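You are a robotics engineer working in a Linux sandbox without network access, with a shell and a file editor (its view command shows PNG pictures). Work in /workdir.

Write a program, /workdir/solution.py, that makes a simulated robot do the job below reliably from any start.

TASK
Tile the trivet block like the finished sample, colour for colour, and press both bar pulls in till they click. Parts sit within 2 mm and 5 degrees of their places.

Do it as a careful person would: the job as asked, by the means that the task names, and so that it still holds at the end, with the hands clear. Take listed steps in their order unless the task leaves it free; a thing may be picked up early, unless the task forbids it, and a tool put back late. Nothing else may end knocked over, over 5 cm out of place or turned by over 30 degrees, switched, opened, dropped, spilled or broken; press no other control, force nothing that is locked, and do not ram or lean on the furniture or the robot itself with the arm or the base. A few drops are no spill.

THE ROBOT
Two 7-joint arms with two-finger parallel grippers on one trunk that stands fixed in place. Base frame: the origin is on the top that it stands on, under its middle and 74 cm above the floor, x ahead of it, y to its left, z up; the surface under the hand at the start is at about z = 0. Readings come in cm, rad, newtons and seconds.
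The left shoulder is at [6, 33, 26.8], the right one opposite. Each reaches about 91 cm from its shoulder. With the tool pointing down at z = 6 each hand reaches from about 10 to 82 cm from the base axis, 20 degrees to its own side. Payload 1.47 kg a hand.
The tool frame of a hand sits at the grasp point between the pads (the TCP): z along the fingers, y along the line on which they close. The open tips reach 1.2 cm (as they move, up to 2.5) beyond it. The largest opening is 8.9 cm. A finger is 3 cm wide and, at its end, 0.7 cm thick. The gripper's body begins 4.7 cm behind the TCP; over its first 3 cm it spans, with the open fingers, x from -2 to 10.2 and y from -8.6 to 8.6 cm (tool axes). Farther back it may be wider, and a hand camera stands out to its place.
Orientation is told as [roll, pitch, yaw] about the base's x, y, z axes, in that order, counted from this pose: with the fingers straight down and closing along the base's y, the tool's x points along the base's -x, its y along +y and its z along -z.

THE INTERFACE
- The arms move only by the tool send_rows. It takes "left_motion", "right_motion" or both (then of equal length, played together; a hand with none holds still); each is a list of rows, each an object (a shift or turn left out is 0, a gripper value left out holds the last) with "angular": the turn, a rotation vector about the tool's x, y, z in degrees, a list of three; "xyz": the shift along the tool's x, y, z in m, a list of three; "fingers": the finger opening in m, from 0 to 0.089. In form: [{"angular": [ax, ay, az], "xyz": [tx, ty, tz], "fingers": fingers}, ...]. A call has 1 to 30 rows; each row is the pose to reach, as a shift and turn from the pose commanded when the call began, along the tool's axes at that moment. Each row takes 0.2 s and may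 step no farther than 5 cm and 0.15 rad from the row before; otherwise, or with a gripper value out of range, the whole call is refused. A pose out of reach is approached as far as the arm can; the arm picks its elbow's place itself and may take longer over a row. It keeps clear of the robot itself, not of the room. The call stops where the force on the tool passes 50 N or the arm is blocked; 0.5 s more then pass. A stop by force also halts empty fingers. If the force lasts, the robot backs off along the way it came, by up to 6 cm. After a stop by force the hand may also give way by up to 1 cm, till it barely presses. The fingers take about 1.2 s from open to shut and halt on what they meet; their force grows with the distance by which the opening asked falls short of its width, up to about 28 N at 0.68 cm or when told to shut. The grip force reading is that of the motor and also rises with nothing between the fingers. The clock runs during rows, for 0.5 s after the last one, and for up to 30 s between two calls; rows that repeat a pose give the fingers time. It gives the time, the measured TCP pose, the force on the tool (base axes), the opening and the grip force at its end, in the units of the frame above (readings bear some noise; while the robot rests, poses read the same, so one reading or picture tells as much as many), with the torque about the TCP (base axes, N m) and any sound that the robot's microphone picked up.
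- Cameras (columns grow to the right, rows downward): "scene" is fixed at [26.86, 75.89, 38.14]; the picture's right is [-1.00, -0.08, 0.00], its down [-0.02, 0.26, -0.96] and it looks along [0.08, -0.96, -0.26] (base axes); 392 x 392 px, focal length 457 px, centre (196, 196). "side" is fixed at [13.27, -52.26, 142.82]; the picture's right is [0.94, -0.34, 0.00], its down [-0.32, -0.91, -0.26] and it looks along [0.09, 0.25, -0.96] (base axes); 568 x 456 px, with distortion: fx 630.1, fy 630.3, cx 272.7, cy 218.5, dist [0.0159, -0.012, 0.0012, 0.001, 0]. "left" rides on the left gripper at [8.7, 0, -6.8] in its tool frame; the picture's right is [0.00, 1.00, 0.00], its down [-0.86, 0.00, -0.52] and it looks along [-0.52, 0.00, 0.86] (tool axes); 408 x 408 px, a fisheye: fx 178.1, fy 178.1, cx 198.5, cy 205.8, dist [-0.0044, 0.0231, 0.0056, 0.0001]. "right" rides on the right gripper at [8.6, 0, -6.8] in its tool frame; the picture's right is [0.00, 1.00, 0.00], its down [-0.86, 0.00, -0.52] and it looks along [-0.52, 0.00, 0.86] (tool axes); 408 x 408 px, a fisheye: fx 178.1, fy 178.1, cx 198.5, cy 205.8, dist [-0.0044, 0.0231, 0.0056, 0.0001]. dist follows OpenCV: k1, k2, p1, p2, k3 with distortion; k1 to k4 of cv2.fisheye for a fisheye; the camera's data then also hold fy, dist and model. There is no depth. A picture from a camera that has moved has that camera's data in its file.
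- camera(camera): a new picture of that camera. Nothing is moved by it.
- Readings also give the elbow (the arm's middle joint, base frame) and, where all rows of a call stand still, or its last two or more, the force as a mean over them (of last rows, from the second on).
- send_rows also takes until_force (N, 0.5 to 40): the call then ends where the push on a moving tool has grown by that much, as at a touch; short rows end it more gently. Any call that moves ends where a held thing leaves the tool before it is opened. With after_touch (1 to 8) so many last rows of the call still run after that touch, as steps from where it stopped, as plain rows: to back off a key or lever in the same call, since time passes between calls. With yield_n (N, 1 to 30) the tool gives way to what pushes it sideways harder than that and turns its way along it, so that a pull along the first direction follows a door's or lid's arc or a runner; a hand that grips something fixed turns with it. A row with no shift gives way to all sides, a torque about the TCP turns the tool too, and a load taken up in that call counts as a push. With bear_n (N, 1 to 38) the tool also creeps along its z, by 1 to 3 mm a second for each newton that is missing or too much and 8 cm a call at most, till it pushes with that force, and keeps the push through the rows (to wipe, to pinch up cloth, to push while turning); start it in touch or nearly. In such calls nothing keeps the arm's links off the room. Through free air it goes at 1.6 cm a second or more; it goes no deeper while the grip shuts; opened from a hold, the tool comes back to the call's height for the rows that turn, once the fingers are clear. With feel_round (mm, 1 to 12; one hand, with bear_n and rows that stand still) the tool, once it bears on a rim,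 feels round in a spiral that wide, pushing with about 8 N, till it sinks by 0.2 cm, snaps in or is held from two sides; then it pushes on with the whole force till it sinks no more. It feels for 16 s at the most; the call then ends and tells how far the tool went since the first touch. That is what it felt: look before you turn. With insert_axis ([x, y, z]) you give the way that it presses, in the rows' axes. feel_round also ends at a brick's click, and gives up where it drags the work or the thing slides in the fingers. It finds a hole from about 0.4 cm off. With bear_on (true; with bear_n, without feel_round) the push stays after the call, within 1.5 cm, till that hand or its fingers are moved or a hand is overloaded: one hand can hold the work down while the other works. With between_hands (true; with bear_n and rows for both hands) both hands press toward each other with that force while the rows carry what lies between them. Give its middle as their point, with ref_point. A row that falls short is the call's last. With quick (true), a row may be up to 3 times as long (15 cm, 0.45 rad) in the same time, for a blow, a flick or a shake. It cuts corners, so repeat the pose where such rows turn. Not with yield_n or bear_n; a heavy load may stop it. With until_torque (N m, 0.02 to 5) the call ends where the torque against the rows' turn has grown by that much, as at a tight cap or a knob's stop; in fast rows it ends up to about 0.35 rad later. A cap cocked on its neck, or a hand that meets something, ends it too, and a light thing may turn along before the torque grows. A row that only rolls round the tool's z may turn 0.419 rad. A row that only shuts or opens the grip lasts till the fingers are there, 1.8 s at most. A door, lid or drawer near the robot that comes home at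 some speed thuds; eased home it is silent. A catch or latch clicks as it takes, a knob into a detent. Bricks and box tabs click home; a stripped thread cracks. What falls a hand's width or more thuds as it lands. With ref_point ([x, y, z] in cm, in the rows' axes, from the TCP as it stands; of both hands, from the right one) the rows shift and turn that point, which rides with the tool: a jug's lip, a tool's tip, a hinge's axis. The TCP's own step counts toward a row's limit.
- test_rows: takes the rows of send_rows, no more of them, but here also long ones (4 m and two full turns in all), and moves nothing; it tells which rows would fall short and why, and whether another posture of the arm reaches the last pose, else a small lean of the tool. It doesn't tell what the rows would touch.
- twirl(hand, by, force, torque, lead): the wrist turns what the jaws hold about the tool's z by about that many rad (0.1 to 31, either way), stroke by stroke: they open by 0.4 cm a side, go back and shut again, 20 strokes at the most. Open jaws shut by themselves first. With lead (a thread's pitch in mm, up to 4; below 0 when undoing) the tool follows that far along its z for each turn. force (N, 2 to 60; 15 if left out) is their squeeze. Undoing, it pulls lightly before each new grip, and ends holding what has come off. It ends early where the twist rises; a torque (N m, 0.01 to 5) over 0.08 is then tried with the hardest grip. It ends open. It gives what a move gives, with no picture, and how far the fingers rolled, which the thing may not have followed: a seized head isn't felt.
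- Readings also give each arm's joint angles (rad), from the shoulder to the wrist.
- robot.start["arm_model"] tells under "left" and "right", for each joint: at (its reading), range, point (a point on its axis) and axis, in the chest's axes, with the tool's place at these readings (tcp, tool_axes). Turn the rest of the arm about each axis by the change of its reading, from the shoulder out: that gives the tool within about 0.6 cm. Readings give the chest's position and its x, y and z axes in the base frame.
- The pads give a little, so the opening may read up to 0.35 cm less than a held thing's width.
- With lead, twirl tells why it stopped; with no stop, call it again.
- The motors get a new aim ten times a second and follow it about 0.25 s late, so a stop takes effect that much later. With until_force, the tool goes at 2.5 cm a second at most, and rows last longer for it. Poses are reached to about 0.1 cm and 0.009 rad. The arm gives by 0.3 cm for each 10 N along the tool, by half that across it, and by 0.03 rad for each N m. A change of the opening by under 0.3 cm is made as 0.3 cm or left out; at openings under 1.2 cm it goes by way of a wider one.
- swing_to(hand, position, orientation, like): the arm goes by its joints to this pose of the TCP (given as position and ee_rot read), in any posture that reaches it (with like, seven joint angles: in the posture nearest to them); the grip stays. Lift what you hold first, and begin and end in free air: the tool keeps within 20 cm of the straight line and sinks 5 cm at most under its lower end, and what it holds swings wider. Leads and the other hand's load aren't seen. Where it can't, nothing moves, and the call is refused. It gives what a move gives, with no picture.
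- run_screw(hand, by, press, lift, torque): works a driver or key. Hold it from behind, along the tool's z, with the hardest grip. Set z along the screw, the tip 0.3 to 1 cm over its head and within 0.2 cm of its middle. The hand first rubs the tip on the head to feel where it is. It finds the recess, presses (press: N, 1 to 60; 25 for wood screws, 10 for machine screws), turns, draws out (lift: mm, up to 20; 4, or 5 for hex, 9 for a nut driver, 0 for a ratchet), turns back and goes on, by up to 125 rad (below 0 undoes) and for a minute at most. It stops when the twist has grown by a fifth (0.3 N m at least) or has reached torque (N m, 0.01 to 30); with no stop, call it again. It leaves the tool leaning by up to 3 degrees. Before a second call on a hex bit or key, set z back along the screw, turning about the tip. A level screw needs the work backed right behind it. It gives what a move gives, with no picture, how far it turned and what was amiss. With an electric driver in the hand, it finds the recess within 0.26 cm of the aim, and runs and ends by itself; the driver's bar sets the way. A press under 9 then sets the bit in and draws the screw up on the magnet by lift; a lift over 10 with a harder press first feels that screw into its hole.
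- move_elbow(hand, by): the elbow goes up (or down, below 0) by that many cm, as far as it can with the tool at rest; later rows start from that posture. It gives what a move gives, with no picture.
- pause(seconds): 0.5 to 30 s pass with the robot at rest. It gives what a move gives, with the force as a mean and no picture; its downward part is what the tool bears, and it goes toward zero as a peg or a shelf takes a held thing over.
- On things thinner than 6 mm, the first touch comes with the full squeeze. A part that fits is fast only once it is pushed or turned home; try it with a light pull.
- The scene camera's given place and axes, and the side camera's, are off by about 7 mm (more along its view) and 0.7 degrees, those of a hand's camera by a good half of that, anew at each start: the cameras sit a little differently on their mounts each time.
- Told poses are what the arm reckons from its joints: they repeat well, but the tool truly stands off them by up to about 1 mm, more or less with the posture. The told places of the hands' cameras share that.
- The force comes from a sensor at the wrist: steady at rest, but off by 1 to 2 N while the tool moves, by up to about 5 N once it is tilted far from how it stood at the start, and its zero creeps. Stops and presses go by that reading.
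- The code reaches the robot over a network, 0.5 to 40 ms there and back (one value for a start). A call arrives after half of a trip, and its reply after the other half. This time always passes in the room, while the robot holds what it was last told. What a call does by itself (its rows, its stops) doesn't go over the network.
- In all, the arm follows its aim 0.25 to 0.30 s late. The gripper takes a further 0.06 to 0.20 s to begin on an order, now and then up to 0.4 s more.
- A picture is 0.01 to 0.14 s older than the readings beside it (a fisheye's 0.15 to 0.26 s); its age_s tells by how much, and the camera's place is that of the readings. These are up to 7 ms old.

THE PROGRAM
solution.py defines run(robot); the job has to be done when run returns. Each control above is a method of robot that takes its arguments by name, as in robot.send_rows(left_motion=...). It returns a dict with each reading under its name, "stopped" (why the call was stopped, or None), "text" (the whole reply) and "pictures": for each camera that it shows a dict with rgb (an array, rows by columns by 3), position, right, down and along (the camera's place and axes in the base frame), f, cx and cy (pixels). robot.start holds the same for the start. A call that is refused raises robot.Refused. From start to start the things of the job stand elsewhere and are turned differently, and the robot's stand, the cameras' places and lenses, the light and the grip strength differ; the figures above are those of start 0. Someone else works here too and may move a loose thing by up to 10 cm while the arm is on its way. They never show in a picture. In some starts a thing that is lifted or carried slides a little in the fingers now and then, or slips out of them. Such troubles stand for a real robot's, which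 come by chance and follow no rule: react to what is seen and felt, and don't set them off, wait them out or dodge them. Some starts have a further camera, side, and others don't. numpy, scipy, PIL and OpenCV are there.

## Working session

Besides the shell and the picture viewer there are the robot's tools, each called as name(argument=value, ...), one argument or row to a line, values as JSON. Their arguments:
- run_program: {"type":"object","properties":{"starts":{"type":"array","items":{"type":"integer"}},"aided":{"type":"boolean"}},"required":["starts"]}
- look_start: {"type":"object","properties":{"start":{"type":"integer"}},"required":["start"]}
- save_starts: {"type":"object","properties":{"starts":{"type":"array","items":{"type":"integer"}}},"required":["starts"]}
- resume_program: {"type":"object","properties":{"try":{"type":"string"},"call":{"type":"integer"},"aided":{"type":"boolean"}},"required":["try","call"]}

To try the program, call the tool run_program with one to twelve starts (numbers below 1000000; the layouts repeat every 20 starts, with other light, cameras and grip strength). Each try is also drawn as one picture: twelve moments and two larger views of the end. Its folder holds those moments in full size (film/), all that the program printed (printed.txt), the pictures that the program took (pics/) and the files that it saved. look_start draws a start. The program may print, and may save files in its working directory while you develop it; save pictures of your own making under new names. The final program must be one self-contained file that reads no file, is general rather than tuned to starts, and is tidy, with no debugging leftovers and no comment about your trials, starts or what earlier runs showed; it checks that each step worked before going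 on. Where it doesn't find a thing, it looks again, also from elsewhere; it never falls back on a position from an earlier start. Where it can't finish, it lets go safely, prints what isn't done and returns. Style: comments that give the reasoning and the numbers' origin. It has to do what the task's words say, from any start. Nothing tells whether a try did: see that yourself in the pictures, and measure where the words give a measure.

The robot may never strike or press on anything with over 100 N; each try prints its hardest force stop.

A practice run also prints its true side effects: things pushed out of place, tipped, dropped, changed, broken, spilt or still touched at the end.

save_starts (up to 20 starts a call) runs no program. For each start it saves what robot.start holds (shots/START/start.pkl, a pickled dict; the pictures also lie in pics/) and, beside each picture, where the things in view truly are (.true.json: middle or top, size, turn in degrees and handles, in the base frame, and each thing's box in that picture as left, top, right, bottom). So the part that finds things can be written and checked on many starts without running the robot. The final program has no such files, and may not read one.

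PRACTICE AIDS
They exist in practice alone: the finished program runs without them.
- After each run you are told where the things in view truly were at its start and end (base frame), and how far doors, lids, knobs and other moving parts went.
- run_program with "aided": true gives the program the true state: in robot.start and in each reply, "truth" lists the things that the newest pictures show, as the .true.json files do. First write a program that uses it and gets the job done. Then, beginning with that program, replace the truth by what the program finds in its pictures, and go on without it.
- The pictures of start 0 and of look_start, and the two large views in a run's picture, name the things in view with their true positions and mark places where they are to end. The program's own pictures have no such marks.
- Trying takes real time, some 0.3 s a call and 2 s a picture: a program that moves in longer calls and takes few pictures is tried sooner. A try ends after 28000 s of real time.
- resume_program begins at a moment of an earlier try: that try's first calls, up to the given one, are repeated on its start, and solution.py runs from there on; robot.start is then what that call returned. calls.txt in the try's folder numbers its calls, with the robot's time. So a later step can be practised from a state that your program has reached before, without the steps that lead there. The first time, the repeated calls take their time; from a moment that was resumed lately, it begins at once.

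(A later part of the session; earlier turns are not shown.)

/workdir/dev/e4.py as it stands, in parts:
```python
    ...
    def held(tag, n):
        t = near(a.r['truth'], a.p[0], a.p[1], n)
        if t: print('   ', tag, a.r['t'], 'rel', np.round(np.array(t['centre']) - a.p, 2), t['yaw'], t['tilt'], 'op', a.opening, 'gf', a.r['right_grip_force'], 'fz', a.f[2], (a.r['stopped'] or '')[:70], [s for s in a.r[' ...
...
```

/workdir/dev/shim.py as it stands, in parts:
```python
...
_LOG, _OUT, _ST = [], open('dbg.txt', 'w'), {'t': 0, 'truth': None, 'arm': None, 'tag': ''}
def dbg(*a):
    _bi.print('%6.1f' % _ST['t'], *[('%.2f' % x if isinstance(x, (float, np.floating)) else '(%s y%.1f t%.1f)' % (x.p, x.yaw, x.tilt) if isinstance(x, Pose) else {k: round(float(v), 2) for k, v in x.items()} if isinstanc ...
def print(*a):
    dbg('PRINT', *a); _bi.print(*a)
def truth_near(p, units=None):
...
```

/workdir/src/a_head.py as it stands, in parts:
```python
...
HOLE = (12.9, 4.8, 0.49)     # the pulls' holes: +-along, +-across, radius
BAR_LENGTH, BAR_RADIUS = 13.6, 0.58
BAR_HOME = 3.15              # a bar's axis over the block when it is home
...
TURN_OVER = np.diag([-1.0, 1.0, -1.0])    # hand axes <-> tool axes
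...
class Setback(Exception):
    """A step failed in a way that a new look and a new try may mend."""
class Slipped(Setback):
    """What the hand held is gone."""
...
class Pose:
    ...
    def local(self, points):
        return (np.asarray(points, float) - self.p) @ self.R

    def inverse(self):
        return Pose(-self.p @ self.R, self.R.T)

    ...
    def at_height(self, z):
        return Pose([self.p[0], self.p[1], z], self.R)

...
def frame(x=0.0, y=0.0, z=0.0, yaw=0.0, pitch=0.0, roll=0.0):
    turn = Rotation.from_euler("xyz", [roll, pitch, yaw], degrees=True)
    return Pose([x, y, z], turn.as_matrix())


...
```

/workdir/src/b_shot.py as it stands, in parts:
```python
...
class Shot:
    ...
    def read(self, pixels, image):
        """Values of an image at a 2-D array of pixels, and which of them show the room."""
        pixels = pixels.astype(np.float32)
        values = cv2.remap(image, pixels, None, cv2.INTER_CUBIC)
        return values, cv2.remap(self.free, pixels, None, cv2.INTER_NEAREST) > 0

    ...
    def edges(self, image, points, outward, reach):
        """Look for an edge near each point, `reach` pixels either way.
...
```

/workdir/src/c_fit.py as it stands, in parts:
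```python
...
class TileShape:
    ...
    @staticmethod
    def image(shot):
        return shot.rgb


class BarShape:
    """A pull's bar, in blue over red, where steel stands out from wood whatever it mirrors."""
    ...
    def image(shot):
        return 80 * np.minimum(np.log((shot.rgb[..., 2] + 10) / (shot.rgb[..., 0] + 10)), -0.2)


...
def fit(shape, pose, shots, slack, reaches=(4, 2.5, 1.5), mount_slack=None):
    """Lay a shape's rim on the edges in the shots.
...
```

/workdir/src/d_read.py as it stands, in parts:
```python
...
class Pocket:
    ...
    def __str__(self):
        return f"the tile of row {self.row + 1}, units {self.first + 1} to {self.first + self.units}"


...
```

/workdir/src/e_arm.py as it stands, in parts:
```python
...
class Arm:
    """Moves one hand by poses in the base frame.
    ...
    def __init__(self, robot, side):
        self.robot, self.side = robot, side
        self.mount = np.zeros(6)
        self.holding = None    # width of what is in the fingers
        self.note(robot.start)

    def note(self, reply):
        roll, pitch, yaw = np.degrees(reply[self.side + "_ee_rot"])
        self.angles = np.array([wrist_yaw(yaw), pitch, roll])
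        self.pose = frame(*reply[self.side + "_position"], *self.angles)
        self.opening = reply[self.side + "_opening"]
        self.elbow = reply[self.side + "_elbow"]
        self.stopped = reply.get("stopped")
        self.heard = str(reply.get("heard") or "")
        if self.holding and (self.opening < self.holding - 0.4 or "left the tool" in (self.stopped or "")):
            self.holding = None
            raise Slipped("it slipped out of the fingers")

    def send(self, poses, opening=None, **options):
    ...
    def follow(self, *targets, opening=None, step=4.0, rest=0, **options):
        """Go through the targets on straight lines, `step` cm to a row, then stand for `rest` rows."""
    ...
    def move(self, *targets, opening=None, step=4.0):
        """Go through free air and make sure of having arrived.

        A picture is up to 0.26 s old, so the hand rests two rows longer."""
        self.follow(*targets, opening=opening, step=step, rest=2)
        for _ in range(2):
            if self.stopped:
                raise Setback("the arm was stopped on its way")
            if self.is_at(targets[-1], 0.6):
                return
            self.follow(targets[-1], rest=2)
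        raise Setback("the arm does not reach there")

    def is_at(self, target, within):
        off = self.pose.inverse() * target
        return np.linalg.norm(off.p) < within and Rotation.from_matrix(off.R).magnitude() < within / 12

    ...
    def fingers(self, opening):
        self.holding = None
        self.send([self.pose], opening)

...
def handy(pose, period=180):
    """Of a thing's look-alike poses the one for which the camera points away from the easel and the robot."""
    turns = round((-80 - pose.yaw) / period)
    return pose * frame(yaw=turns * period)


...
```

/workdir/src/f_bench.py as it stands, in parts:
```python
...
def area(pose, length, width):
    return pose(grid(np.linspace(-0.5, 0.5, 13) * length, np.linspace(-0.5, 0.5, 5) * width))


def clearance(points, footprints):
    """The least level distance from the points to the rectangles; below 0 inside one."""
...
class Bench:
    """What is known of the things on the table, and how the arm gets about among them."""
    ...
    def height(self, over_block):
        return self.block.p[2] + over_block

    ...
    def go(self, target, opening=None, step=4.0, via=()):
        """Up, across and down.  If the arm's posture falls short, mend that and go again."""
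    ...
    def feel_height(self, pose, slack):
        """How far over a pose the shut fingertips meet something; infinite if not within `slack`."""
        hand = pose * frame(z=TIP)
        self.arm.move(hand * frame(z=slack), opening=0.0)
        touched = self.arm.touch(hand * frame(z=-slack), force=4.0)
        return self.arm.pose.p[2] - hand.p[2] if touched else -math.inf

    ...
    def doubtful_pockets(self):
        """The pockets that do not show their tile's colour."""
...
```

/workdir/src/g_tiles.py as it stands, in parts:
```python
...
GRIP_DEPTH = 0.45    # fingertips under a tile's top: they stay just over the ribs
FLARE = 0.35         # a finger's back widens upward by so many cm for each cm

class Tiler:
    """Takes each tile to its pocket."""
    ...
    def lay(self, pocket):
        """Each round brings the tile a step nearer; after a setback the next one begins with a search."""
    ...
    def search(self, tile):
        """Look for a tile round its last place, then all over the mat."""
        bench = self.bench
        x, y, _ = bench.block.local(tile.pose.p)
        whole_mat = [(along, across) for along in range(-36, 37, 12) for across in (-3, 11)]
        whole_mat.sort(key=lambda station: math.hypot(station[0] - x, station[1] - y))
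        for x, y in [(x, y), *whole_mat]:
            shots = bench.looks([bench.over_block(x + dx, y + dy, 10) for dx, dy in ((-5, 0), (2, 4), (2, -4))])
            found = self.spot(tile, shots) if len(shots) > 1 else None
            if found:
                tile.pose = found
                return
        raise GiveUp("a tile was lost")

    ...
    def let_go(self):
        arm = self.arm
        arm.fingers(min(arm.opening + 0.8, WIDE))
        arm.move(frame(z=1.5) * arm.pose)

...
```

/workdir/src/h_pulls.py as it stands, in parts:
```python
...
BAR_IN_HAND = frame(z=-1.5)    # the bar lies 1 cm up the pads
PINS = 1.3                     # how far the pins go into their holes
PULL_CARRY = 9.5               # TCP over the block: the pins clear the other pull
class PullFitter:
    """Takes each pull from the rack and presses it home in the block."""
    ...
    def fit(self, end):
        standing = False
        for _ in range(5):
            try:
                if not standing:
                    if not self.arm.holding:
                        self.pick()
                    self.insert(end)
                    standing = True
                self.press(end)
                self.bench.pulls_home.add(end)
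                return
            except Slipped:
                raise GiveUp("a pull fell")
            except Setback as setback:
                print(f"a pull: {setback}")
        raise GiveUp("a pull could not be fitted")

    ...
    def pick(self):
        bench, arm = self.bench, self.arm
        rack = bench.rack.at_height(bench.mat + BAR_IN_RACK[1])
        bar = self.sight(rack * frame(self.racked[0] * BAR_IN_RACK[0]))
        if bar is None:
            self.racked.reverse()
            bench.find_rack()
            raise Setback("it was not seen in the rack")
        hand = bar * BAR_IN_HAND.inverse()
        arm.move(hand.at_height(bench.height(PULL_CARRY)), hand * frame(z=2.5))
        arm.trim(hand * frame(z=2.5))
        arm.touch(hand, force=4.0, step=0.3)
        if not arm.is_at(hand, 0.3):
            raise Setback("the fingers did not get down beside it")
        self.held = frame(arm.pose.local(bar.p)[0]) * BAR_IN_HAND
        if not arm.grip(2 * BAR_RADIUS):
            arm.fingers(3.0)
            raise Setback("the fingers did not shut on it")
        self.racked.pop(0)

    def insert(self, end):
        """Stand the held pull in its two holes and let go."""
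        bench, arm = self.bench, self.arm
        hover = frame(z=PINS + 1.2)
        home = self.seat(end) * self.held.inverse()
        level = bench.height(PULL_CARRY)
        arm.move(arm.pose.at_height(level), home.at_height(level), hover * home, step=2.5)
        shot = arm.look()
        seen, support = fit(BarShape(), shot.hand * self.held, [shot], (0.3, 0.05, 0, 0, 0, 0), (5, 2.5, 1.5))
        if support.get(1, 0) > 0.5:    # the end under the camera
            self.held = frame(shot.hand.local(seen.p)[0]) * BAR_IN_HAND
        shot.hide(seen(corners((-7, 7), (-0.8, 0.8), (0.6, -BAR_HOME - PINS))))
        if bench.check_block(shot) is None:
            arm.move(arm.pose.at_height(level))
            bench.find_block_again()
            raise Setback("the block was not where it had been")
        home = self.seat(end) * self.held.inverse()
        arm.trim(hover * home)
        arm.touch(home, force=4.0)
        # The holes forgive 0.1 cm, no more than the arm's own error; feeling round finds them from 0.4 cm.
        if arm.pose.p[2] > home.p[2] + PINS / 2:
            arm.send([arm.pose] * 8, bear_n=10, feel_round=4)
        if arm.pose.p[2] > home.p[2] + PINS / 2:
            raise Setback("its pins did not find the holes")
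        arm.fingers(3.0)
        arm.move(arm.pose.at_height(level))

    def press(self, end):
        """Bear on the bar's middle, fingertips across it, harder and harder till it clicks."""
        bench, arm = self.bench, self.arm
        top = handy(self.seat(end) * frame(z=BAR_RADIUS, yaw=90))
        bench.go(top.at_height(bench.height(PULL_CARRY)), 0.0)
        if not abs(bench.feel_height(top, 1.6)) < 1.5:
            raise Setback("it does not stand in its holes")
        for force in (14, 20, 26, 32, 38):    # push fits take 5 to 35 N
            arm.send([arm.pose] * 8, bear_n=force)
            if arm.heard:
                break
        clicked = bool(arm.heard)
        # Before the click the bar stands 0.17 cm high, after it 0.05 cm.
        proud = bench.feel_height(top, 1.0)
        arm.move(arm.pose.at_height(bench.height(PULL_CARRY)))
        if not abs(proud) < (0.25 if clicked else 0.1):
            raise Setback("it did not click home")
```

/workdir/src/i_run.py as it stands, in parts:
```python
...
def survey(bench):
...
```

```bash
cd /workdir && cat > dev/ed.py <<'E'
def sub(p,a,b):
    p='/workdir/'+p; s=open(p).read(); assert s.count(a)==1,(p,s.count(a),a); open(p,'w').write(s.replace(a,b))
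def between(p,a,b,new):
    p='/workdir/'+p; s=open(p).read(); i=s.index(a); j=s.index(b,i) if b else len(s); open(p,'w').write(s[:i]+new+s[j:])
E
cd dev && python3 - <<'E'
from ed import *
sub('src/c_fit.py','''    def image(shot):
        return shot.rgb

''','''    def image(shot):
        # Glints on the bevels and the ribs are thin bright lines, which would double the edges.
        return cv2.morphologyEx(shot.rgb, cv2.MORPH_OPEN, np.ones((3, 3)))

''')
sub('src/a_head.py','13.6, 0.58','13.5, 0.58')
between('src/e_arm.py','''        self.follow(*targets, opening=opening, step=step, rest=2)
''','    def is_at','''        for route in (targets, targets[-1:], targets[-1:]):
            self.follow(*route, opening=opening, step=step, rest=2)
            if self.stopped:
                raise Setback("the arm was stopped on its way")
            if self.is_at(targets[-1], 0.6):
                return
        raise Setback("the arm does not reach there")

''')
sub('src/e_arm.py','''        self.heard = str(reply.get("heard") or "")
''','''        self.force = np.array(reply[self.side + "_force"])
        if any(sound in str(reply.get("heard")) for sound in ("snap", "click")):
            self.clicks += 1
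''')
sub('src/e_arm.py','''        self.note(robot.start)''','''        self.clicks = 0        # how many have been heard
        self.note(robot.start)''')
sub('src/h_pulls.py','''        standing = False
        for _ in range(5):''','''        standing, self.arm.clicks = False, 0
        for _ in range(5):''')
sub('src/h_pulls.py','''            self.held = frame(shot.hand.local(seen.p)[0]) * BAR_IN_HAND
''','''            slide = shot.hand.local(seen.p)[0] - self.held.p[0]
            self.held = self.held * frame(slide if abs(slide) > 0.35 else slide / 2)
''')
between('src/h_pulls.py','        # The holes forgive 0.1','        arm.fingers(3.0)\n        arm.move(arm.pose.at_height(level))','''        # The holes forgive 0.1 cm, no more than the arm's own error.  A pin on a hole's
        # edge slips in under a light push; feeling round finds the holes from 0.4 cm off.
        for options in ({"bear_n": 8}, {"bear_n": 8, "feel_round": 4}):
            if arm.pose.p[2] > home.p[2] + PINS / 2:
                arm.send([arm.pose] * 8, **options)
        if arm.pose.p[2] > home.p[2] + PINS / 2:
            raise Setback("its pins did not find the holes")
''')
between('src/h_pulls.py','        for force in (14, 20',None,'''        for force in (10, 16, 22, 28, 33, 38):    # push fits take 5 to 35 N
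            if not arm.clicks:
                # Under load the arm bends aside and would cock the pins; it gives 0.015 cm for each newton.
                aim = frame(*(0.015 * arm.force[:2])) * top.at_height(arm.pose.p[2])
                arm.send([aim] * 8, bear_n=force)
        if not arm.clicks:
            arm.send([arm.pose * frame(z=-0.2)] * 3)    # 7 N more
        proud = bench.feel_height(top, 1.0)
        arm.move(arm.pose.at_height(bench.height(PULL_CARRY)))
        if not (arm.clicks and abs(proud) < 0.25):
            raise Setback("it did not click home")
''')
E
cat > x2.py <<'E'
# injected troubles: drops along the carry, and tiles put down close to other things
_RNG = None
_send3 = Arm.send
def _send4(self, poses, opening=None, **o):
    if _ST.get('drop') and self.holding and len(poses) > 6:
        _ST['drop'] = False
        k = int(_RNG.integers(1, len(poses) - 2)); rows = []
        for i, pose in enumerate(poses[:k + 2]):
            step = self.pose.inverse() * pose
            rows.append({"xyz": (TURN_OVER @ step.p / 100).tolist(), "angular": (TURN_OVER @ Rotation.from_matrix(step.R).as_rotvec(degrees=True)).tolist()})
            if i >= k: rows[-1]['fingers'] = 0.04
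        self.holding = None; self.note(self.robot.send_rows(right_motion=rows))
        dbg('   INJECT drop at', _ST['job'].block.local(self.pose.p))
        raise Slipped('injected')
    return _send3(self, poses, opening, **o)
Arm.send = _send4
_place = Tiler.place
def _place2(self, tile, pocket):
    b = self.bench
    if not getattr(tile, 'troubled', False):
        tile.troubled = True; u = _RNG.random()
        if u < MIX[0]: _ST['drop'] = True
        elif u < MIX[1]:
            for _ in range(3000):
                r, a = _RNG.uniform(1, 10), _RNG.uniform(0, 6.28)
                spot = frame(r * np.cos(a), r * np.sin(a)) * tile.pose * frame(yaw=_RNG.choice([0, _RNG.uniform(-40, 40)]))
                x, y, _ = b.block.local(spot.p)
                room = b.room(area(spot * frame(z=-.9), tile.length, 2.2), tile)
                if abs(x) < 37 and -6 < y < 15 and 0.15 < room < 1.3 and b.room(area(spot * frame(z=-.9), 3, 5), tile, 0) > -1.2 and clearance(area(spot, 3.2, 6), [(b.block, 30, 16), (b.rack, 30.2, 2.4)]) > 0:
                    hand = frame(z=.55) * handy(spot * frame(yaw=-self.held.yaw)) * frame(*-self.held.p)
                    b.go(hand); self.let_go(); dbg('   INJECT moved to', b.block.inverse() * spot, 'room', room)
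                    raise Setback('injected move')
    return _place(self, tile, pocket)
Tiler.place = _place2
MIX = (0.7, 1.0)
def experiment(robot):
    global _RNG
    _RNG = np.random.default_rng(int(np.asarray(robot.start['pictures']['right']['rgb']).sum()) + SEED)
    bench = Bench(robot); left = Arm(robot, 'left'); left.follow(frame(30, 42, max(left.pose.p[2], 30)))
    survey(bench); tiler = Tiler(bench)
    for pocket in sorted(bench.pockets, key=lambda pocket: (pocket.row % 2, pocket.row)):
        try: tiler.lay(pocket)
        except GiveUp as e:
            dbg('GAVE UP', e); _ST['lost'] = _ST.get('lost', 0) + 1
            if _ST['lost'] > 2: return
    bench.doubtful_pockets()
    fitter = PullFitter(bench)
    for end in (-1, 1): fitter.fit(end)
SEED = 0
E
cd .. && sed -i "s/    dbg('PRINT', \*a); _bi.print(\*a)/    dbg('PRINT', *a)/" dev/shim.py && sed -i 's/for x, y in \[(x, y), \*whole_mat\]:/for x, y in [(x, y), *whole_mat][:SEARCH_STATIONS]:/' src/g_tiles.py && sed -i 's/^FLARE = 0.35 /SEARCH_STATIONS = 4\nFLARE = 0.35 /' src/g_tiles.py && ./mk.sh dev/x2.py
```

```text
(no output)
```

run_program(
  starts=[13,14,16],
  aided=true,
)

```text
start 13: the program ran to its end; ended at 989 s after 685 calls; force stops 0; side effects: none; picture: runs/011_start13/film.png
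truly, at the start (base frame, cm): trivet block middle [27.5, -22.0, 2.6], turned -90.0 degrees; long tile middle [24.5, -46.0, 1.4], turned -89.0 degrees; square tile middle [24.5, -55.4, 1.4], turned -90.0 degrees; long tile middle [24.5, 2.0, 1.4], turned -92.0 degrees; square tile middle [24.5, 11.4, 1.4], turned -90.0 degrees; medium tile middle [30.0, -44.7, 1.4], turned -92.0 degrees; short tile middle [30.0, -54.1, 1.4], turned -91.0 degrees; medium tile middle [30.0, 0.7, 1.4], turned -88.0 degrees; short tile middle [30.0, 10.1, 1.4], turned -90.0 degrees; medium tile middle [35.5, -44.7, 1.4], turned -88.0 degrees; short tile middle [35.5, -54.1, 1.4], turned -92.0 degrees; medium tile middle [35.5, 0.7, 1.4], turned -89.0 degrees; short tile middle [35.5, 10.1, 1.4], turned -91.0 degrees; medium tile middle [41.0, -44.7, 1.4], turned -88.0 degrees; short tile middle [41.0, -54.1, 1.4], turned -91.0 degrees; medium tile middle [41.0, 0.7, 1.4], turned -92.0 degrees
truly, at the end (base frame, cm): trivet block middle [27.5, -22.0, 2.6], turned -90.0 degrees; long tile middle [24.9, -22.0, 4.4], turned -90.0 degrees; square tile middle [27.5, -12.9, 4.4], turned -90.0 degrees; long tile middle [24.5, 2.0, 1.4], turned -92.0 degrees; square tile middle [24.5, 11.4, 1.4], turned -90.0 degrees; medium tile middle [22.3, -15.5, 4.4], turned -90.0 degrees; short tile middle [27.5, -29.8, 4.4], turned -90.0 degrees; medium tile middle [27.7, -5.7, 3.5], turned -78.0 degrees; short tile middle [22.3, -22.0, 4.4], turned -90.0 degrees; medium tile middle [35.5, -44.7, 1.4], turned -88.0 degrees; short tile middle [31.9, -60.7, 1.4], turned -32.0 degrees; medium tile middle [32.7, -20.7, 4.4], turned -90.0 degrees; short tile middle [32.7, -14.2, 4.4], turned -90.0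 degrees; medium tile middle [22.3, -28.5, 4.4], turned -90.0 degrees; short tile middle [32.7, -57.0, 1.4], turned -122.0 degrees; medium tile middle [32.7, -28.5, 4.4], turned -90.0 degrees

start 14: the program ran to its end; ended at 610 s after 410 calls; force stops 0; side effects: none; picture: runs/011_start14/film.png
truly, at the start (base frame, cm): trivet block middle [27.5, -22.0, 2.6], turned -90.0 degrees; long tile middle [24.5, -46.0, 1.4], turned -89.0 degrees; square tile middle [24.5, -55.4, 1.4], turned -90.0 degrees; long tile middle [24.5, 2.0, 1.4], turned -92.0 degrees; square tile middle [24.5, 11.4, 1.4], turned -90.0 degrees; medium tile middle [30.0, -44.7, 1.4], turned -92.0 degrees; short tile middle [30.0, -54.1, 1.4], turned -91.0 degrees; medium tile middle [30.0, 0.7, 1.4], turned -88.0 degrees; short tile middle [30.0, 10.1, 1.4], turned -90.0 degrees; medium tile middle [35.5, -44.7, 1.4], turned -88.0 degrees; short tile middle [35.5, -54.1, 1.4], turned -92.0 degrees; medium tile middle [35.5, 0.7, 1.4], turned -89.0 degrees; short tile middle [35.5, 10.1, 1.4], turned -91.0 degrees; medium tile middle [41.0, -44.7, 1.4], turned -88.0 degrees; short tile middle [41.0, -54.1, 1.4], turned -91.0 degrees; medium tile middle [41.0, 0.7, 1.4], turned -92.0 degrees
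truly, at the end (base frame, cm): trivet block middle [27.5, -22.0, 2.6], turned -90.0 degrees; long tile middle [24.5, -46.0, 1.4], turned -89.0 degrees; square tile middle [29.8, -52.9, 1.4], turned -93.0 degrees; long tile middle [24.5, 2.0, 1.4], turned -92.0 degrees; square tile middle [24.5, 11.4, 1.4], turned -90.0 degrees; medium tile middle [22.3, -15.5, 4.4], turned -90.0 degrees; short tile middle [27.5, -29.8, 4.4], turned -90.0 degrees; medium tile middle [27.5, -18.1, 4.4], turned -90.0 degrees; short tile middle [30.0, 10.1, 1.4], turned -90.0 degrees; medium tile middle [35.5, -44.7, 1.4], turned -88.0 degrees; short tile middle [22.3, -22.0, 4.4], turned -90.0 degrees; medium tile middle [32.7, -20.7, 4.4], turned -90.0 degrees; short tile middle [33.0, -6.0, 3.2], turned -90.0 degrees; medium tile middle [32.7, -28.5, 4.4], turned -90.0 degrees; short tile middle [27.5, -24.6, 4.4], turned -90.0 degrees; medium tile middle [22.3, -28.5, 4.4], turned -90.0 degrees

start 16: the program ran to its end; ended at 817 s after 538 calls; force stops 0; side effects: none; picture: runs/011_start16/film.png
truly, at the start (base frame, cm): trivet block middle [26.8, -20.7, 2.6], turned -90.0 degrees; long tile middle [23.7, -44.7, 1.4], turned -89.0 degrees; square tile middle [23.7, -54.1, 1.4], turned -90.0 degrees; long tile middle [23.9, 3.3, 1.4], turned -92.0 degrees; square tile middle [23.9, 12.7, 1.4], turned -90.0 degrees; medium tile middle [29.2, -43.4, 1.4], turned -92.0 degrees; short tile middle [29.2, -52.8, 1.4], turned -91.0 degrees; medium tile middle [29.4, 2.0, 1.4], turned -88.0 degrees; short tile middle [29.4, 11.4, 1.4], turned -90.0 degrees; medium tile middle [34.7, -43.5, 1.4], turned -88.0 degrees; short tile middle [34.7,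 -52.9, 1.4], turned -92.0 degrees; medium tile middle [34.9, 1.9, 1.4], turned -89.0 degrees; short tile middle [34.9, 11.3, 1.4], turned -91.0 degrees; medium tile middle [40.2, -43.5, 1.4], turned -88.0 degrees; short tile middle [40.2, -52.9, 1.4], turned -91.0 degrees; medium tile middle [40.4, 1.9, 1.4], turned -92.0 degrees
truly, at the end (base frame, cm): trivet block middle [26.8, -21.0, 2.6], turned -91.0 degrees; long tile middle [23.7, -44.7, 1.4], turned -89.0 degrees; square tile middle [26.9, -11.8, 4.4], turned -92.0 degrees; long tile middle [23.9, 3.3, 1.4], turned -92.0 degrees; square tile middle [23.9, 12.7, 1.4], turned -91.0 degrees; medium tile middle [21.7, -14.4, 4.4], turned -91.0 degrees; short tile middle [26.7, -28.7, 4.4], turned -91.0 degrees; medium tile middle [26.9, -17.0, 4.4], turned -91.0 degrees; short tile middle [21.6, -20.9, 4.4], turned -91.0 degrees; medium tile middle [34.7, -43.5, 1.4], turned -88.0 degrees; short tile middle [34.7, -52.9, 1.4], turned -92.0 degrees; medium tile middle [29.8, -2.2, 1.4], turned -85.0 degrees; short tile middle [33.4, -3.4, 1.4], turned 91.0 degrees; medium tile middle [21.6, -27.4, 4.4], turned -91.0 degrees; short tile middle [26.8, -23.5, 4.4], turned 89.0 degrees; medium tile middle [32.0, -27.3, 4.6], turned -92.0 degrees
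```

```bash
cd /workdir && for s in 13 14 16; do echo "== $s"; grep -v '   sight True\|   pick True\|   held\|blockcheck \[\|let_go\|feel -*0.0[0-4]\|injected\|raised' runs/011_start$s/dbg.txt | sed 's/\[[ 0-9.]*\] \[[ 0-9.]*\] (.*) call/call/; s/the tile of //' | cut -c1-150 | tail -n +4 | awk '!(/NO GRIP|sight False/ && seen[$2 $3]++ > 6)'; done
```

```text
== 13
  51.9 match True 17 [0.13 0.14 0.07 0.16 0.11 0.1  0.17 0.02 0.19 0.13 0.15 0.21 0.09 0.21 0.12 0.14]
  51.9 --- row 1, units 1 to 3 call 36
  68.6    INJECT moved to ([25.44  0.6  -2.  ] y-2.1 t0.0) room 0.54
  73.1    SEARCH 19 ([25.47  0.61 -2.  ] y-2.9 t0.0) err [-0.03  0.03 -0.05] dyaw 0.3 tilt 0
  95.4 --- row 1, units 4 to 5 call 60
 105.2    INJECT drop at [-22.22  -5.23   5.7 ]
 109.7    SEARCH 24 ([-24.32  -5.53  -2.  ] y-9.8 t0.0) err [-0.01  0.   -0.05] dyaw 0.3 tilt 0
 119.1    pick False ([ 1.05  0.   -1.85] y90.0 t0.0) 6.40 4.79 err [-0.03  0.03 -0.05] dyaw 0.0 tilt 0
 119.1    SET ASIDE
 156.8 --- row 1, units 6 to 8 call 93
 169.4    INJECT drop at [ 6.44 -5.17  4.48]
 174.1    SEARCH 30 ([ 7.11 -5.21  1.5 ] y0.5 t0.0) err [-0.1   0.07  0.25] dyaw 0.7 tilt 4
 179.8    MEND ([ 18.53 -38.46  13.6 ] y-90.2 t0.2) [-18.99, -48.6, 22.52]
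 183.8 PRINT row 1, units 6 to 8: the arm does not reach there
 186.1    MEND ([ 18.63 -38.34  14.04] y-90.2 t0.2) [-18.81, -49.09, 23.1]
 192.8    SEARCH 32 ([ 7.13 -5.24  1.5 ] y0.3 t0.0) err [-0.13  0.06  0.25] dyaw 0.4 tilt 4
 197.0    MEND ([ 18.8  -38.39  13.34] y-89.8 t0.3) [-19.3, -48.31, 23.29]
 201.1 PRINT row 1, units 6 to 8: the arm does not reach there
 203.3    MEND ([ 18.89 -38.25  14.06] y-89.8 t0.3) [-19.7, -47.99, 24.91]
 210.1    SEARCH 34 ([ 7.12 -5.24  1.2 ] y-0.1 t5.1) err [-0.13  0.07 -0.05] dyaw 0.1 tilt 4
 214.5    MEND ([ 18.77 -38.5   13.4 ] y-89.8 t0.2) [-20.5, -46.4, 24.8]
 218.5 PRINT row 1, units 6 to 8: the arm does not reach there
 220.7    MEND ([ 18.91 -38.19  13.96] y-89.8 t0.2) [-20.2, -47.08, 25.52]
 227.7    SEARCH 36 ([ 7.13 -5.23  1.5 ] y0.3 t0.0) err [-0.12  0.06  0.25] dyaw 0.5 tilt 4
 231.8    MEND ([ 18.68 -38.61  13.41] y-90.1 t0.0) [-20.81, -45.8, 25.2]
 235.8 PRINT row 1, units 6 to 8: the arm does not reach there
 238.1    MEND ([ 18.85 -38.29  14.  ] y-90.1 t0.0) [-20.49, -46.51, 25.8]
 244.8    SEARCH 38 ([ 7.14 -5.24  1.  ] y0.1 t0.0) err [-0.13  0.05 -0.25] dyaw 0.3 tilt 4
 249.1    MEND ([ 18.69 -38.58  13.44] y-90.1 t0.1) [-21.11, -45.31, 25.61]
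 253.1 PRINT row 1, units 6 to 8: the arm does not reach there
 255.3    MEND ([ 18.8  -38.46  13.89] y-90.1 t0.2) [-21.41, -44.6, 26.97]
 262.1    SEARCH 40 ([ 7.14 -5.25  1.5 ] y0.1 t0.0) err [-0.15  0.05  0.25] dyaw 0.2 tilt 4
 266.5    MEND ([ 18.74 -38.6   13.48] y-89.8 t0.1) [-22.28, -42.09, 28.01]
 270.5 PRINT row 1, units 6 to 8: the arm does not reach there
 272.8    MEND ([ 18.77 -38.51  13.98] y-89.8 t0.0) [-22.51, -41.32, 29.12]
 279.7    SEARCH 42 ([6.67 4.93 1.43] y-3.8 t22.8) err [10.04  0.55  0.18] dyaw -3.6 tilt 4
 288.8 PRINT row 1, units 6 to 8: the fingers did not shut on it
 293.5    SEARCH 45 ([ 7.17 -5.34  1.28] y0.4 t11.0) err [-0.24  0.02  0.03] dyaw 0.6 tilt 4
 301.9    feel 0.27
 301.9    SQUARE UP
 325.7 --- row 3, units 1 to 1 call 254
 337.5    INJECT drop at [ 4.99 -0.08  5.46]
 342.2    SEARCH 49 ([ 8.11 -0.01  1.  ] y-91.4 t0.0) err [-0.   -0.01 -0.05] dyaw -0.2 tilt 0
 365.1 --- row 3, units 2 to 4 call 279
 374.1    INJECT drop at [-10.88  -0.11   5.71]
 403.1    MEND ([ 21.34 -32.64  13.87] y-89.9 t0.2) [-8.6, -58.9, 24.99]
 409.9 GAVE UP a tile was lost
 409.9 --- row 3, units 5 to 6 call 315
 424.7    INJECT moved to ([27.54 10.17 -2.  ] y-32.4 t0.0) room 0.21
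 430.2    SEARCH 66 ([27.53 10.12 -2.  ] y-31.6 t0.0) err [-0.01  0.01 -0.05] dyaw 0.6 tilt 0
 430.2    NO GRIP
 443.3    NO GRIP
 454.3    NO GRIP
 465.3    NO GRIP
 471.3    sight False 70 ([ 34.28 -54.48   1.85] y-121.9 t0.0) err [ 1.58  2.52 -0.05] dyaw 0.1 tilt 0
 476.4    SEARCH 73 ([34.99  5.09 -2.  ] y-31.8 t0.0) err [-0.02  0.03 -0.05] dyaw 0.4 tilt 0
 476.4    NO GRIP
 484.8    sight False 74 ([ 34.26 -54.41   1.85] y-121.6 t0.0) err [ 1.56  2.59 -0.05] dyaw 0.4 tilt 0
 490.4    SEARCH 77 ([35.03  5.06 -2.  ] y-32.0 t0.0) err [-0.05 -0.01 -0.05] dyaw 0.1 tilt 0
 490.4    NO GRIP
 498.6    sight False 78 ([ 34.24 -54.47   1.85] y-121.9 t0.0) err [ 1.54  2.53 -0.05] dyaw 0.1 tilt 0
 504.0    SEARCH 81 ([35.03  5.06 -2.  ] y-31.7 t0.0) err [-0.05 -0.01 -0.05] dyaw 0.5 tilt 0
 504.0    NO GRIP
 512.5    sight False 82 ([ 34.21 -54.45   1.85] y-121.5 t0.0) err [ 1.51  2.55 -0.05] dyaw 0.5 tilt 0
 518.0    SEARCH 85 ([35.03  5.08 -2.  ] y-31.7 t0.0) err [-0.03 -0.01 -0.05] dyaw 0.4 tilt 0
 526.6    sight False 86 ([ 34.24 -54.45   1.85] y-121.6 t0.0) err [ 1.54  2.55 -0.05] dyaw 0.4 tilt 0
 532.1    SEARCH 89 ([35.01  5.07 -2.  ] y-31.7 t0.0) err [-0.04  0.01 -0.05] dyaw 0.4 tilt 0
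 539.2 GAVE UP row 3, units 5 to 6 could not be laid
 539.2 --- row 3, units 7 to 8 call 408
 549.4    INJECT drop at [7.77 0.04 5.7 ]
 554.1    SEARCH 93 ([12.62 -0.19  1.5 ] y-0.6 t0.0) err [-0.06  0.08  0.25] dyaw 0.5 tilt 6
 576.2    feel 0.31
 576.2    SQUARE UP
 599.6 --- row 5, units 1 to 2 call 450
 610.1    INJECT drop at [-17.54   5.18   5.76]
 614.8    SEARCH 98 ([-20.93   5.    -2.  ] y-2.2 t0.0) err [-0.07  0.05 -0.05] dyaw -0.0 tilt 0
 623.2    pick False ([ 0.21  0.   -1.85] y90.0 t0.0) 6.40 4.79 err [-0.07 -0.04 -0.04] dyaw -0.1 tilt 0
 623.2    SET ASIDE
 658.2 --- row 5, units 3 to 5 call 484
 668.0    INJECT drop at [-1.29  5.24  5.66]
 672.5    SEARCH 104 ([-4.88  5.83  1.95] y-5.8 t7.8) err [-0.09  0.   -0.  ] dyaw 0.3 tilt 8
 681.6    pick False ([-0.    0.   -1.73] y0.0 t0.0) 3.80 2.20 err [-0.   -0.01 -0.1 ] dyaw -0.3 tilt 8
 681.6    SET ASIDE
 715.7 --- row 5, units 6 to 8 call 519
 726.8    INJECT drop at [-5.58  5.33  5.59]
 731.6    SEARCH 110 ([-10.78   4.92   1.83] y-6.5 t14.9) err [-0.02  0.1  -0.12] dyaw -0.3 tilt 14
 743.7    STOPPED stopped in row 1 (right hand): the held thing left the tool; the commanded pose is now the measured one
 745.3 PRINT row 5, units 6 to 8: the fingers did not shut on it
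 752.4    SEARCH 113 ([-11.58   5.13   1.68] y-5.6 t13.6) err [-0.02  0.1  -0.07] dyaw 0.6 tilt 12
 760.8    pick False ([ 2.24  0.   -1.17] y0.0 t0.0) 3.00 2.20 err [-0.02  0.09 -0.08] dyaw -0.4 tilt 12
 760.8    SET ASIDE
 794.9 --- row 2, units 1 to 2 call 563
 819.3 --- row 2, units 3 to 6 call 576
 834.1    INJECT moved to ([21.15  2.13 -2.  ] y4.0 t0.0) room 1.09
 839.0    SEARCH 121 ([21.11  2.06 -2.  ] y4.6 t0.0) err [-0.1  -0.   -0.05] dyaw -0.2 tilt 0
 862.0 --- row 2, units 7 to 8 call 603
 865.4    sight False 123 ([ 35.45 -54.11   1.85] y-92.0 t0.0) err [ 2.75  2.89 -0.05] dyaw 30.0 tilt 0
 870.3    SEARCH 126 ([38.65  4.29 -2.  ] y58.6 t0.0) err [-0.01  0.06 -0.05] dyaw 0.7 tilt 0
 876.4 PRINT row 2, units 7 to 8: the fingers did not get down beside it
 882.9    SEARCH 129 ([38.68  4.28 -2.  ] y58.6 t0.0) err [-0.02  0.04 -0.05] dyaw 0.7 tilt 0
 889.1 PRINT row 2, units 7 to 8: the fingers did not get down beside it
 895.4    SEARCH 132 ([38.69  4.31 -2.  ] y58.5 t0.0) err [ 0.01  0.03 -0.05] dyaw 0.7 tilt 0
 901.7 PRINT row 2, units 7 to 8: the fingers did not get down beside it
 908.0    SEARCH 135 ([38.69  4.28 -2.  ] y58.5 t0.0) err [-0.02  0.03 -0.05] dyaw 0.7 tilt 0
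 914.4 PRINT row 2, units 7 to 8: the fingers did not get down beside it
 920.7    SEARCH 138 ([38.63  4.3  -2.  ] y58.7 t0.0) err [-0.    0.09 -0.05] dyaw 0.9 tilt 0
 926.9 PRINT row 2, units 7 to 8: the fingers did not get down beside it
 933.2    SEARCH 141 ([38.69  4.28 -2.  ] y58.6 t0.0) err [-0.02  0.03 -0.05] dyaw 0.7 tilt 0
 939.4 PRINT row 2, units 7 to 8: the fingers did not get down beside it
 945.9    SEARCH 144 ([38.65  4.3  -2.  ] y58.6 t0.0) err [ 0.    0.07 -0.05] dyaw 0.8 tilt 0
 951.9 PRINT row 2, units 7 to 8: the fingers did not get down beside it
 958.3    SEARCH 147 ([38.7   4.32 -2.  ] y58.3 t0.0) err [ 0.02  0.01 -0.05] dyaw 0.5 tilt 0
 964.4 PRINT row 2, units 7 to 8: the fingers did not get down beside it
 970.9    SEARCH 150 ([38.66  4.29 -2.  ] y58.5 t0.0) err [-0.01  0.06 -0.05] dyaw 0.6 tilt 0
 976.9 PRINT row 2, units 7 to 8: the fingers did not get down beside it
 983.2    SEARCH 153 ([38.66  4.28 -2.  ] y58.6 t0.0) err [-0.02  0.05 -0.05] dyaw 0.7 tilt 0
 989.3 PRINT row 2, units 7 to 8: the fingers did not get down beside it
 989.3 GAVE UP row 2, units 7 to 8 could not be laid
 989.3 END calls 685 pics 154 cpu 91.33
== 14
  51.9 match True 16 [0.13 0.14 0.05 0.1  0.09 0.13 0.17 0.13 0.2  0.11 0.22 0.15 0.25 0.05 0.19 0.15]
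  51.9 --- row 1, units 1 to 3 call 36
  68.5    INJECT drop at [ 3.17 -5.25  5.75]
  74.2    MEND ([ 20.77 -35.79  13.86] y-89.7 t0.2) [-16.0, -53.01, 26.81]
  87.9    MEND ([ 21.55 -32.65  13.87] y-90.1 t0.0) [-18.7, -46.8, 36.2]
  94.0    SEARCH 20 ([ 5.96 -5.25  1.5 ] y-0.7 t0.0) err [-0.09 -0.07  0.25] dyaw -0.7 tilt 4
 100.6    STOPPED stopped in row 3 (right hand): the held thing left the tool; the commanded pose is now the measured one
 100.6 PRINT row 1, units 1 to 3: it slipped out of the fingers
 106.6    MEND ([ 19.14 -37.97  13.85] y-89.9 t0.2) [-17.7, -50.59, 22.61]
 110.8    SEARCH 22 ([ 6.01 -5.14  1.29] y-1.7 t8.8) err [-0.07 -0.12  0.04] dyaw 0.4 tilt 4
 119.5    pick False ([ 0.7   0.   -1.82] y0.0 t0.0) 3.80 2.19 err [-0.07 -0.12  0.04] dyaw 0.0 tilt 4
 119.5    SET ASIDE
 151.6 --- row 1, units 4 to 5 call 102
 164.8    INJECT moved to ([35.67 10.63 -2.  ] y-2.2 t0.0) room 0.53
 169.6    SEARCH 28 ([35.69 10.57 -2.  ] y-1.8 t0.0) err [-0.12  0.02 -0.05] dyaw 0.2 tilt 0
 193.4 --- row 1, units 6 to 8 call 127
 207.0    INJECT drop at [ 6.44 -5.24  5.93]
 211.3    SEARCH 33 ([ 2.8  -3.4   1.13] y-18.8 t10.6) err [-0.04  0.1  -0.62] dyaw -1.7 tilt 26
 221.6    pick False ([-2.96  0.   -2.18] y0.0 t0.0) 3.80 2.35 err [ 0.01  0.1  -0.64] dyaw 0.3 tilt 28
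 221.6    SET ASIDE
 253.8 --- row 3, units 1 to 1 call 161
 265.7    INJECT moved to ([30.81 -0.47 -2.  ] y0.7 t0.0) room 0.71
 270.2    SEARCH 39 ([30.83 -0.51 -2.  ] y-90.9 t0.0) err [-0.01  0.07 -0.05] dyaw 0.2 tilt 0
 270.2    NO GRIP
 289.6 PRINT row 3, units 1 to 1: the fingers did not get down beside it
 316.0 GAVE UP a tile was lost
 316.0 --- row 3, units 2 to 4 call 208
 331.5    INJECT drop at [-3.99 -0.05  4.47]
 336.2    SEARCH 56 ([-4.33 -0.13  1.5 ] y2.4 t0.0) err [-0.08  0.03  0.25] dyaw 0.4 tilt 4
 344.6    feel 0.28
 344.6    SQUARE UP
 367.8 --- row 3, units 5 to 6 call 239
 378.1    INJECT drop at [32.09  6.86  5.69]
 382.8    SEARCH 60 ([32.06 10.19 -2.  ] y-2.5 t0.0) err [-0.01  0.05 -0.05] dyaw 0.6 tilt 0
 404.9 --- row 3, units 7 to 8 call 261
 408.1    sight False 62 ([ 29.95 -54.03   1.85] y-90.7 t0.0) err [-2.15  0.37 -0.05] dyaw 5.3 tilt 0
 412.9    SEARCH 65 ([32.33  4.54 -2.  ] y-5.0 t0.0) err [-0.06  0.08 -0.05] dyaw 1.1 tilt 0
 420.7    INJECT drop at [34.7   4.35  5.76]
 425.4    SEARCH 68 ([32.49  4.5  -2.  ] y-6.5 t0.0) err [-0.1   0.01 -0.05] dyaw -0.4 tilt 0
 449.2 --- row 5, units 1 to 2 call 292
 460.1    INJECT drop at [-12.56   5.22   5.67]
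 483.7 GAVE UP a tile was lost
 483.7 --- row 5, units 3 to 5 call 322
 493.8    INJECT drop at [-17.97   5.12   5.78]
 498.3    SEARCH 86 ([-22.36   4.61  -2.  ] y1.1 t0.0) err [-0.06 -0.03 -0.05] dyaw 0.1 tilt 0
 520.6 --- row 5, units 6 to 8 call 346
 529.8 PRINT row 5, units 6 to 8: the fingers did not shut on it
 534.5    SEARCH 91 ([27.83 15.67 -2.  ] y2.8 t0.0) err [-0.13  0.09 -0.05] dyaw -0.1 tilt 0
 546.6    INJECT moved to ([19.24 13.15 -2.  ] y2.8 t0.0) room 0.37
 552.0    SEARCH 94 ([19.31 13.16 -2.  ] y2.8 t0.0) err [-0.06  0.01 -0.05] dyaw -0.2 tilt 0
 572.2 --- row 2, units 1 to 2 call 380
 583.5    INJECT drop at [-19.89  -5.26   5.69]
 609.7 GAVE UP a tile was lost
 609.7 END calls 410 pics 109 cpu 59.27
== 16
  52.2 match True 17 [0.14 0.08 0.11 0.09 0.24 0.25 0.16 0.09 0.18 0.12 0.11 0.18 0.44 0.09 0.07 0.12]
  52.2 --- row 1, units 1 to 3 call 36
  68.4    INJECT drop at [ 0.78 -5.18  5.83]
  74.2    MEND ([ 21.24 -32.06  13.86] y-90.3 t0.0) [-8.99, -58.7, 25.9]
  81.2    SEARCH 18 ([ 4.6  -5.61  1.5 ] y-14.0 t0.0) err [ 0.1   0.03 -0.05] dyaw 0.8 tilt 0
 102.3 --- row 1, units 4 to 5 call 67
 111.3    INJECT drop at [-32.    -2.88   5.68]
 115.9    SEARCH 23 ([-31.57  -3.43  -1.16] y-2.7 t19.1) err [-0.02 -0.11 -0.01] dyaw 0.2 tilt 21
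 121.6 PRINT row 1, units 4 to 5: the fingers did not get down beside it
 126.5    SEARCH 26 ([-31.56  -3.47  -1.14] y-2.8 t20.0) err [-0.06 -0.12  0.01] dyaw 0.1 tilt 21
 132.1 PRINT row 1, units 4 to 5: the fingers did not get down beside it
 136.9    SEARCH 29 ([-31.55  -3.45  -1.18] y-2.8 t19.6) err [-0.04 -0.13 -0.03] dyaw 0.0 tilt 21
 143.1 PRINT row 1, units 4 to 5: the fingers did not get down beside it
 147.9    SEARCH 32 ([-31.58  -3.45  -1.21] y-2.6 t18.9) err [-0.03 -0.1  -0.06] dyaw 0.2 tilt 21
 157.2    pick False ([ 0.45  0.   -1.87] y0.0 t0.0) 3.80 2.21 err [-0.05 -0.1  -0.06] dyaw 0.2 tilt 21
 157.2    SET ASIDE
 195.1 --- row 1, units 6 to 8 call 125
 206.5    INJECT drop at [22.7  -5.2   5.68]
 211.0    SEARCH 38 ([22.72 -0.83 -2.  ] y1.1 t0.0) err [ 0.02 -0.01 -0.05] dyaw -0.1 tilt 0
 221.9    pick False ([-1.09  0.   -1.24] y90.0 t0.0) 8.20 7.39 err [ 0.02  0.04 -0.01] dyaw -0.1 tilt 0
 221.9    SET ASIDE
 256.0 --- row 3, units 1 to 1 call 157
 265.4    INJECT drop at [33.45 -1.52  5.65]
 270.2    SEARCH 44 ([33.48 -2.93 -2.  ] y-91.0 t0.0) err [ 0.09  0.03 -0.05] dyaw -0.2 tilt 0
 295.2 --- row 3, units 2 to 4 call 182
 304.4    INJECT drop at [-8.63 -0.12  5.73]
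 309.2    SEARCH 49 ([-12.83  -0.05   1.45] y18.8 t11.9) err [ 0.01  0.14 -0.1 ] dyaw -0.4 tilt 12
 318.6    pick False ([ 0.03  0.   -1.72] y0.0 t0.0) 3.80 2.25 err [-0.09  0.14 -0.1 ] dyaw -0.3 tilt 12
 318.6    SET ASIDE
 351.7 --- row 3, units 5 to 6 call 214
 364.3    INJECT drop at [12.42 -0.02  5.7 ]
 369.1    SEARCH 55 ([19.73 -0.03 -2.  ] y-7.1 t0.0) err [ 0.03  0.18 -0.05] dyaw 0.7 tilt 180
 379.0    pick False ([-0.42  0.   -1.82] y90.0 t0.0) 5.60 4.81 err [ 0.04  0.02 -0.04] dyaw -0.2 tilt 180
 379.0    SET ASIDE
 415.0 --- row 3, units 7 to 8 call 248
 426.4    INJECT drop at [10.23  0.08  5.66]
 431.2    SEARCH 61 ([13.28  0.75  1.  ] y-4.3 t0.0) err [ 0.03  0.02 -0.05] dyaw 0.5 tilt 0
 453.3 --- row 5, units 1 to 2 call 273
 464.5    INJECT drop at [-12.57   5.14   5.76]
 469.3    SEARCH 66 ([-18.5   5.2  -2. ] y1.2 t0.0) err [-0.03 -0.01 -0.05] dyaw -0.0 tilt 180
 469.3    NO GRIP
 481.5    sight False 67 ([32.12 -5.21  1.85] y-89.0 t0.0) err [-0.08 -1.81 -0.05] dyaw -0.0 tilt 180
 486.4    SEARCH 70 ([-17.41   5.24  -1.96] y0.6 t5.9) err [-0.09  0.1  -0.01] dyaw -0.6 tilt 180
 486.4    NO GRIP
 497.7    sight False 71 ([32.13 -6.3   1.89] y-89.6 t5.9) err [-0.07 -2.8  -0.01] dyaw 0.4 tilt 180
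 502.5    SEARCH 74 ([-17.42   5.26  -1.85] y-0.1 t10.2) err [-0.07  0.22  0.1 ] dyaw -0.2 tilt 180
 502.5    NO GRIP
 513.7    sight False 75 ([32.12 -6.28  2.  ] y-90.2 t10.2) err [-0.08 -2.78  0.1 ] dyaw 0.8 tilt 180
 518.5    SEARCH 78 ([-17.44   5.27  -1.93] y-0.5 t10.3) err [-0.06  0.23  0.02] dyaw 0.4 tilt 180
 518.5    NO GRIP
 529.9    sight False 79 ([32.11 -6.27  1.92] y-90.6 t10.3) err [-0.19 -2.87  0.02] dyaw 1.4 tilt 180
 535.0    SEARCH 82 ([-17.44   5.34  -1.97] y-1.8 t8.6) err [-0.09  0.13 -0.02] dyaw 0.1 tilt 180
 535.0    NO GRIP
 546.1    sight False 83 ([32.11 -6.27  1.88] y-91.9 t8.6) err [-0.09 -2.77 -0.02] dyaw -0.9 tilt 180
 551.0    SEARCH 86 ([-17.38   5.33  -1.94] y-1.3 t9.3) err [0.   0.17 0.01] dyaw -0.5 tilt 180
 551.0    NO GRIP
 562.5    sight False 87 ([32.13 -6.33  1.91] y-91.5 t9.3) err [-0.17 -2.73  0.01] dyaw -1.5 tilt 180
 567.5    SEARCH 90 ([-17.26   5.34  -1.89] y-0.6 t9.7) err [-0.09  0.15  0.06] dyaw -0.8 tilt 180
 567.5    NO GRIP
 578.6    sight False 91 ([32.17 -6.45  1.96] y-90.8 t9.7) err [-0.13 -2.85  0.06] dyaw 0.2 tilt 180
 583.5    SEARCH 94 ([-17.27   5.35  -1.84] y-0.7 t10.5) err [-0.08  0.16  0.11] dyaw 0.1 tilt 180
 599.9    SEARCH 98 ([-17.27   5.35  -1.9 ] y-0.5 t9.9) err [-0.08  0.16  0.05] dyaw 0.3 tilt 180
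 609.1 GAVE UP row 5, units 1 to 2 could not be laid
 609.1 --- row 5, units 3 to 5 call 394
 618.3    INJECT drop at [-13.21   5.23   5.74]
 622.9    SEARCH 102 ([-18.62   3.2   -1.44] y7.9 t23.1) err [-0.23  0.02 -0.09] dyaw -0.2 tilt 24
 633.5 PRINT row 5, units 3 to 5: the fingers did not shut on it
 638.5    SEARCH 105 ([-18.64   2.75  -1.57] y7.8 t29.0) err [-0.28  0.04 -0.02] dyaw -0.4 tilt 29
 649.2 PRINT row 5, units 3 to 5: the fingers did not shut on it
 654.4    SEARCH 108 ([-18.62   2.95  -2.  ] y5.2 t0.0) err [ 0.02  0.12 -0.05] dyaw 0.0 tilt 0
 660.7 PRINT row 5, units 3 to 5: the fingers did not get down beside it
 665.5    SEARCH 111 ([-18.62   2.95  -2.  ] y5.1 t0.0) err [ 0.02  0.12 -0.05] dyaw -0.0 tilt 0
 672.0 PRINT row 5, units 3 to 5: the fingers did not get down beside it
 676.8    SEARCH 114 ([-18.61   2.94  -2.  ] y5.1 t0.0) err [ 0.01  0.11 -0.05] dyaw -0.0 tilt 0
 683.1 PRINT row 5, units 3 to 5: the fingers did not get down beside it
 688.0    SEARCH 117 ([-18.6    2.93  -2.  ] y5.2 t0.0) err [-0.    0.1  -0.05] dyaw 0.1 tilt 0
 695.2 PRINT row 5, units 3 to 5: the fingers did not get down beside it
 700.0    SEARCH 120 ([-18.6    2.93  -2.  ] y5.3 t0.0) err [ 0.    0.1  -0.05] dyaw 0.1 tilt 0
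 706.2 PRINT row 5, units 3 to 5: the fingers did not get down beside it
 711.1    SEARCH 123 ([-18.6    2.94  -2.  ] y5.3 t0.0) err [ 0.01  0.1  -0.05] dyaw 0.1 tilt 0
 717.5 PRINT row 5, units 3 to 5: the fingers did not get down beside it
 722.4    SEARCH 126 ([-18.62   2.94  -2.  ] y5.2 t0.0) err [ 0.01  0.11 -0.05] dyaw 0.0 tilt 0
 728.6 PRINT row 5, units 3 to 5: the fingers did not get down beside it
 728.6 GAVE UP row 5, units 3 to 5 could not be laid
 728.6 --- row 5, units 6 to 8 call 478
 740.7    INJECT moved to ([-20.75   6.7   -2.  ] y-2.0 t0.0) room 0.41
 745.7    SEARCH 130 ([-20.98   6.71  -1.25] y-1.9 t12.2) err [-0.01  0.07  0.  ] dyaw -0.1 tilt 12
 753.6    pick False ([-0.71  0.   -1.78] y0.0 t0.0) 3.80 2.21 err [0.01 0.07 0.01] dyaw 0.6 tilt 12
 753.6    SET ASIDE
 776.6    blockcheck None None
 780.3 PRINT row 5, units 6 to 8: the block was not where it had been
 780.3    SET ASIDE
 816.6 GAVE UP a tile was lost
 816.6 END calls 538 pics 147 cpu 78.48
```

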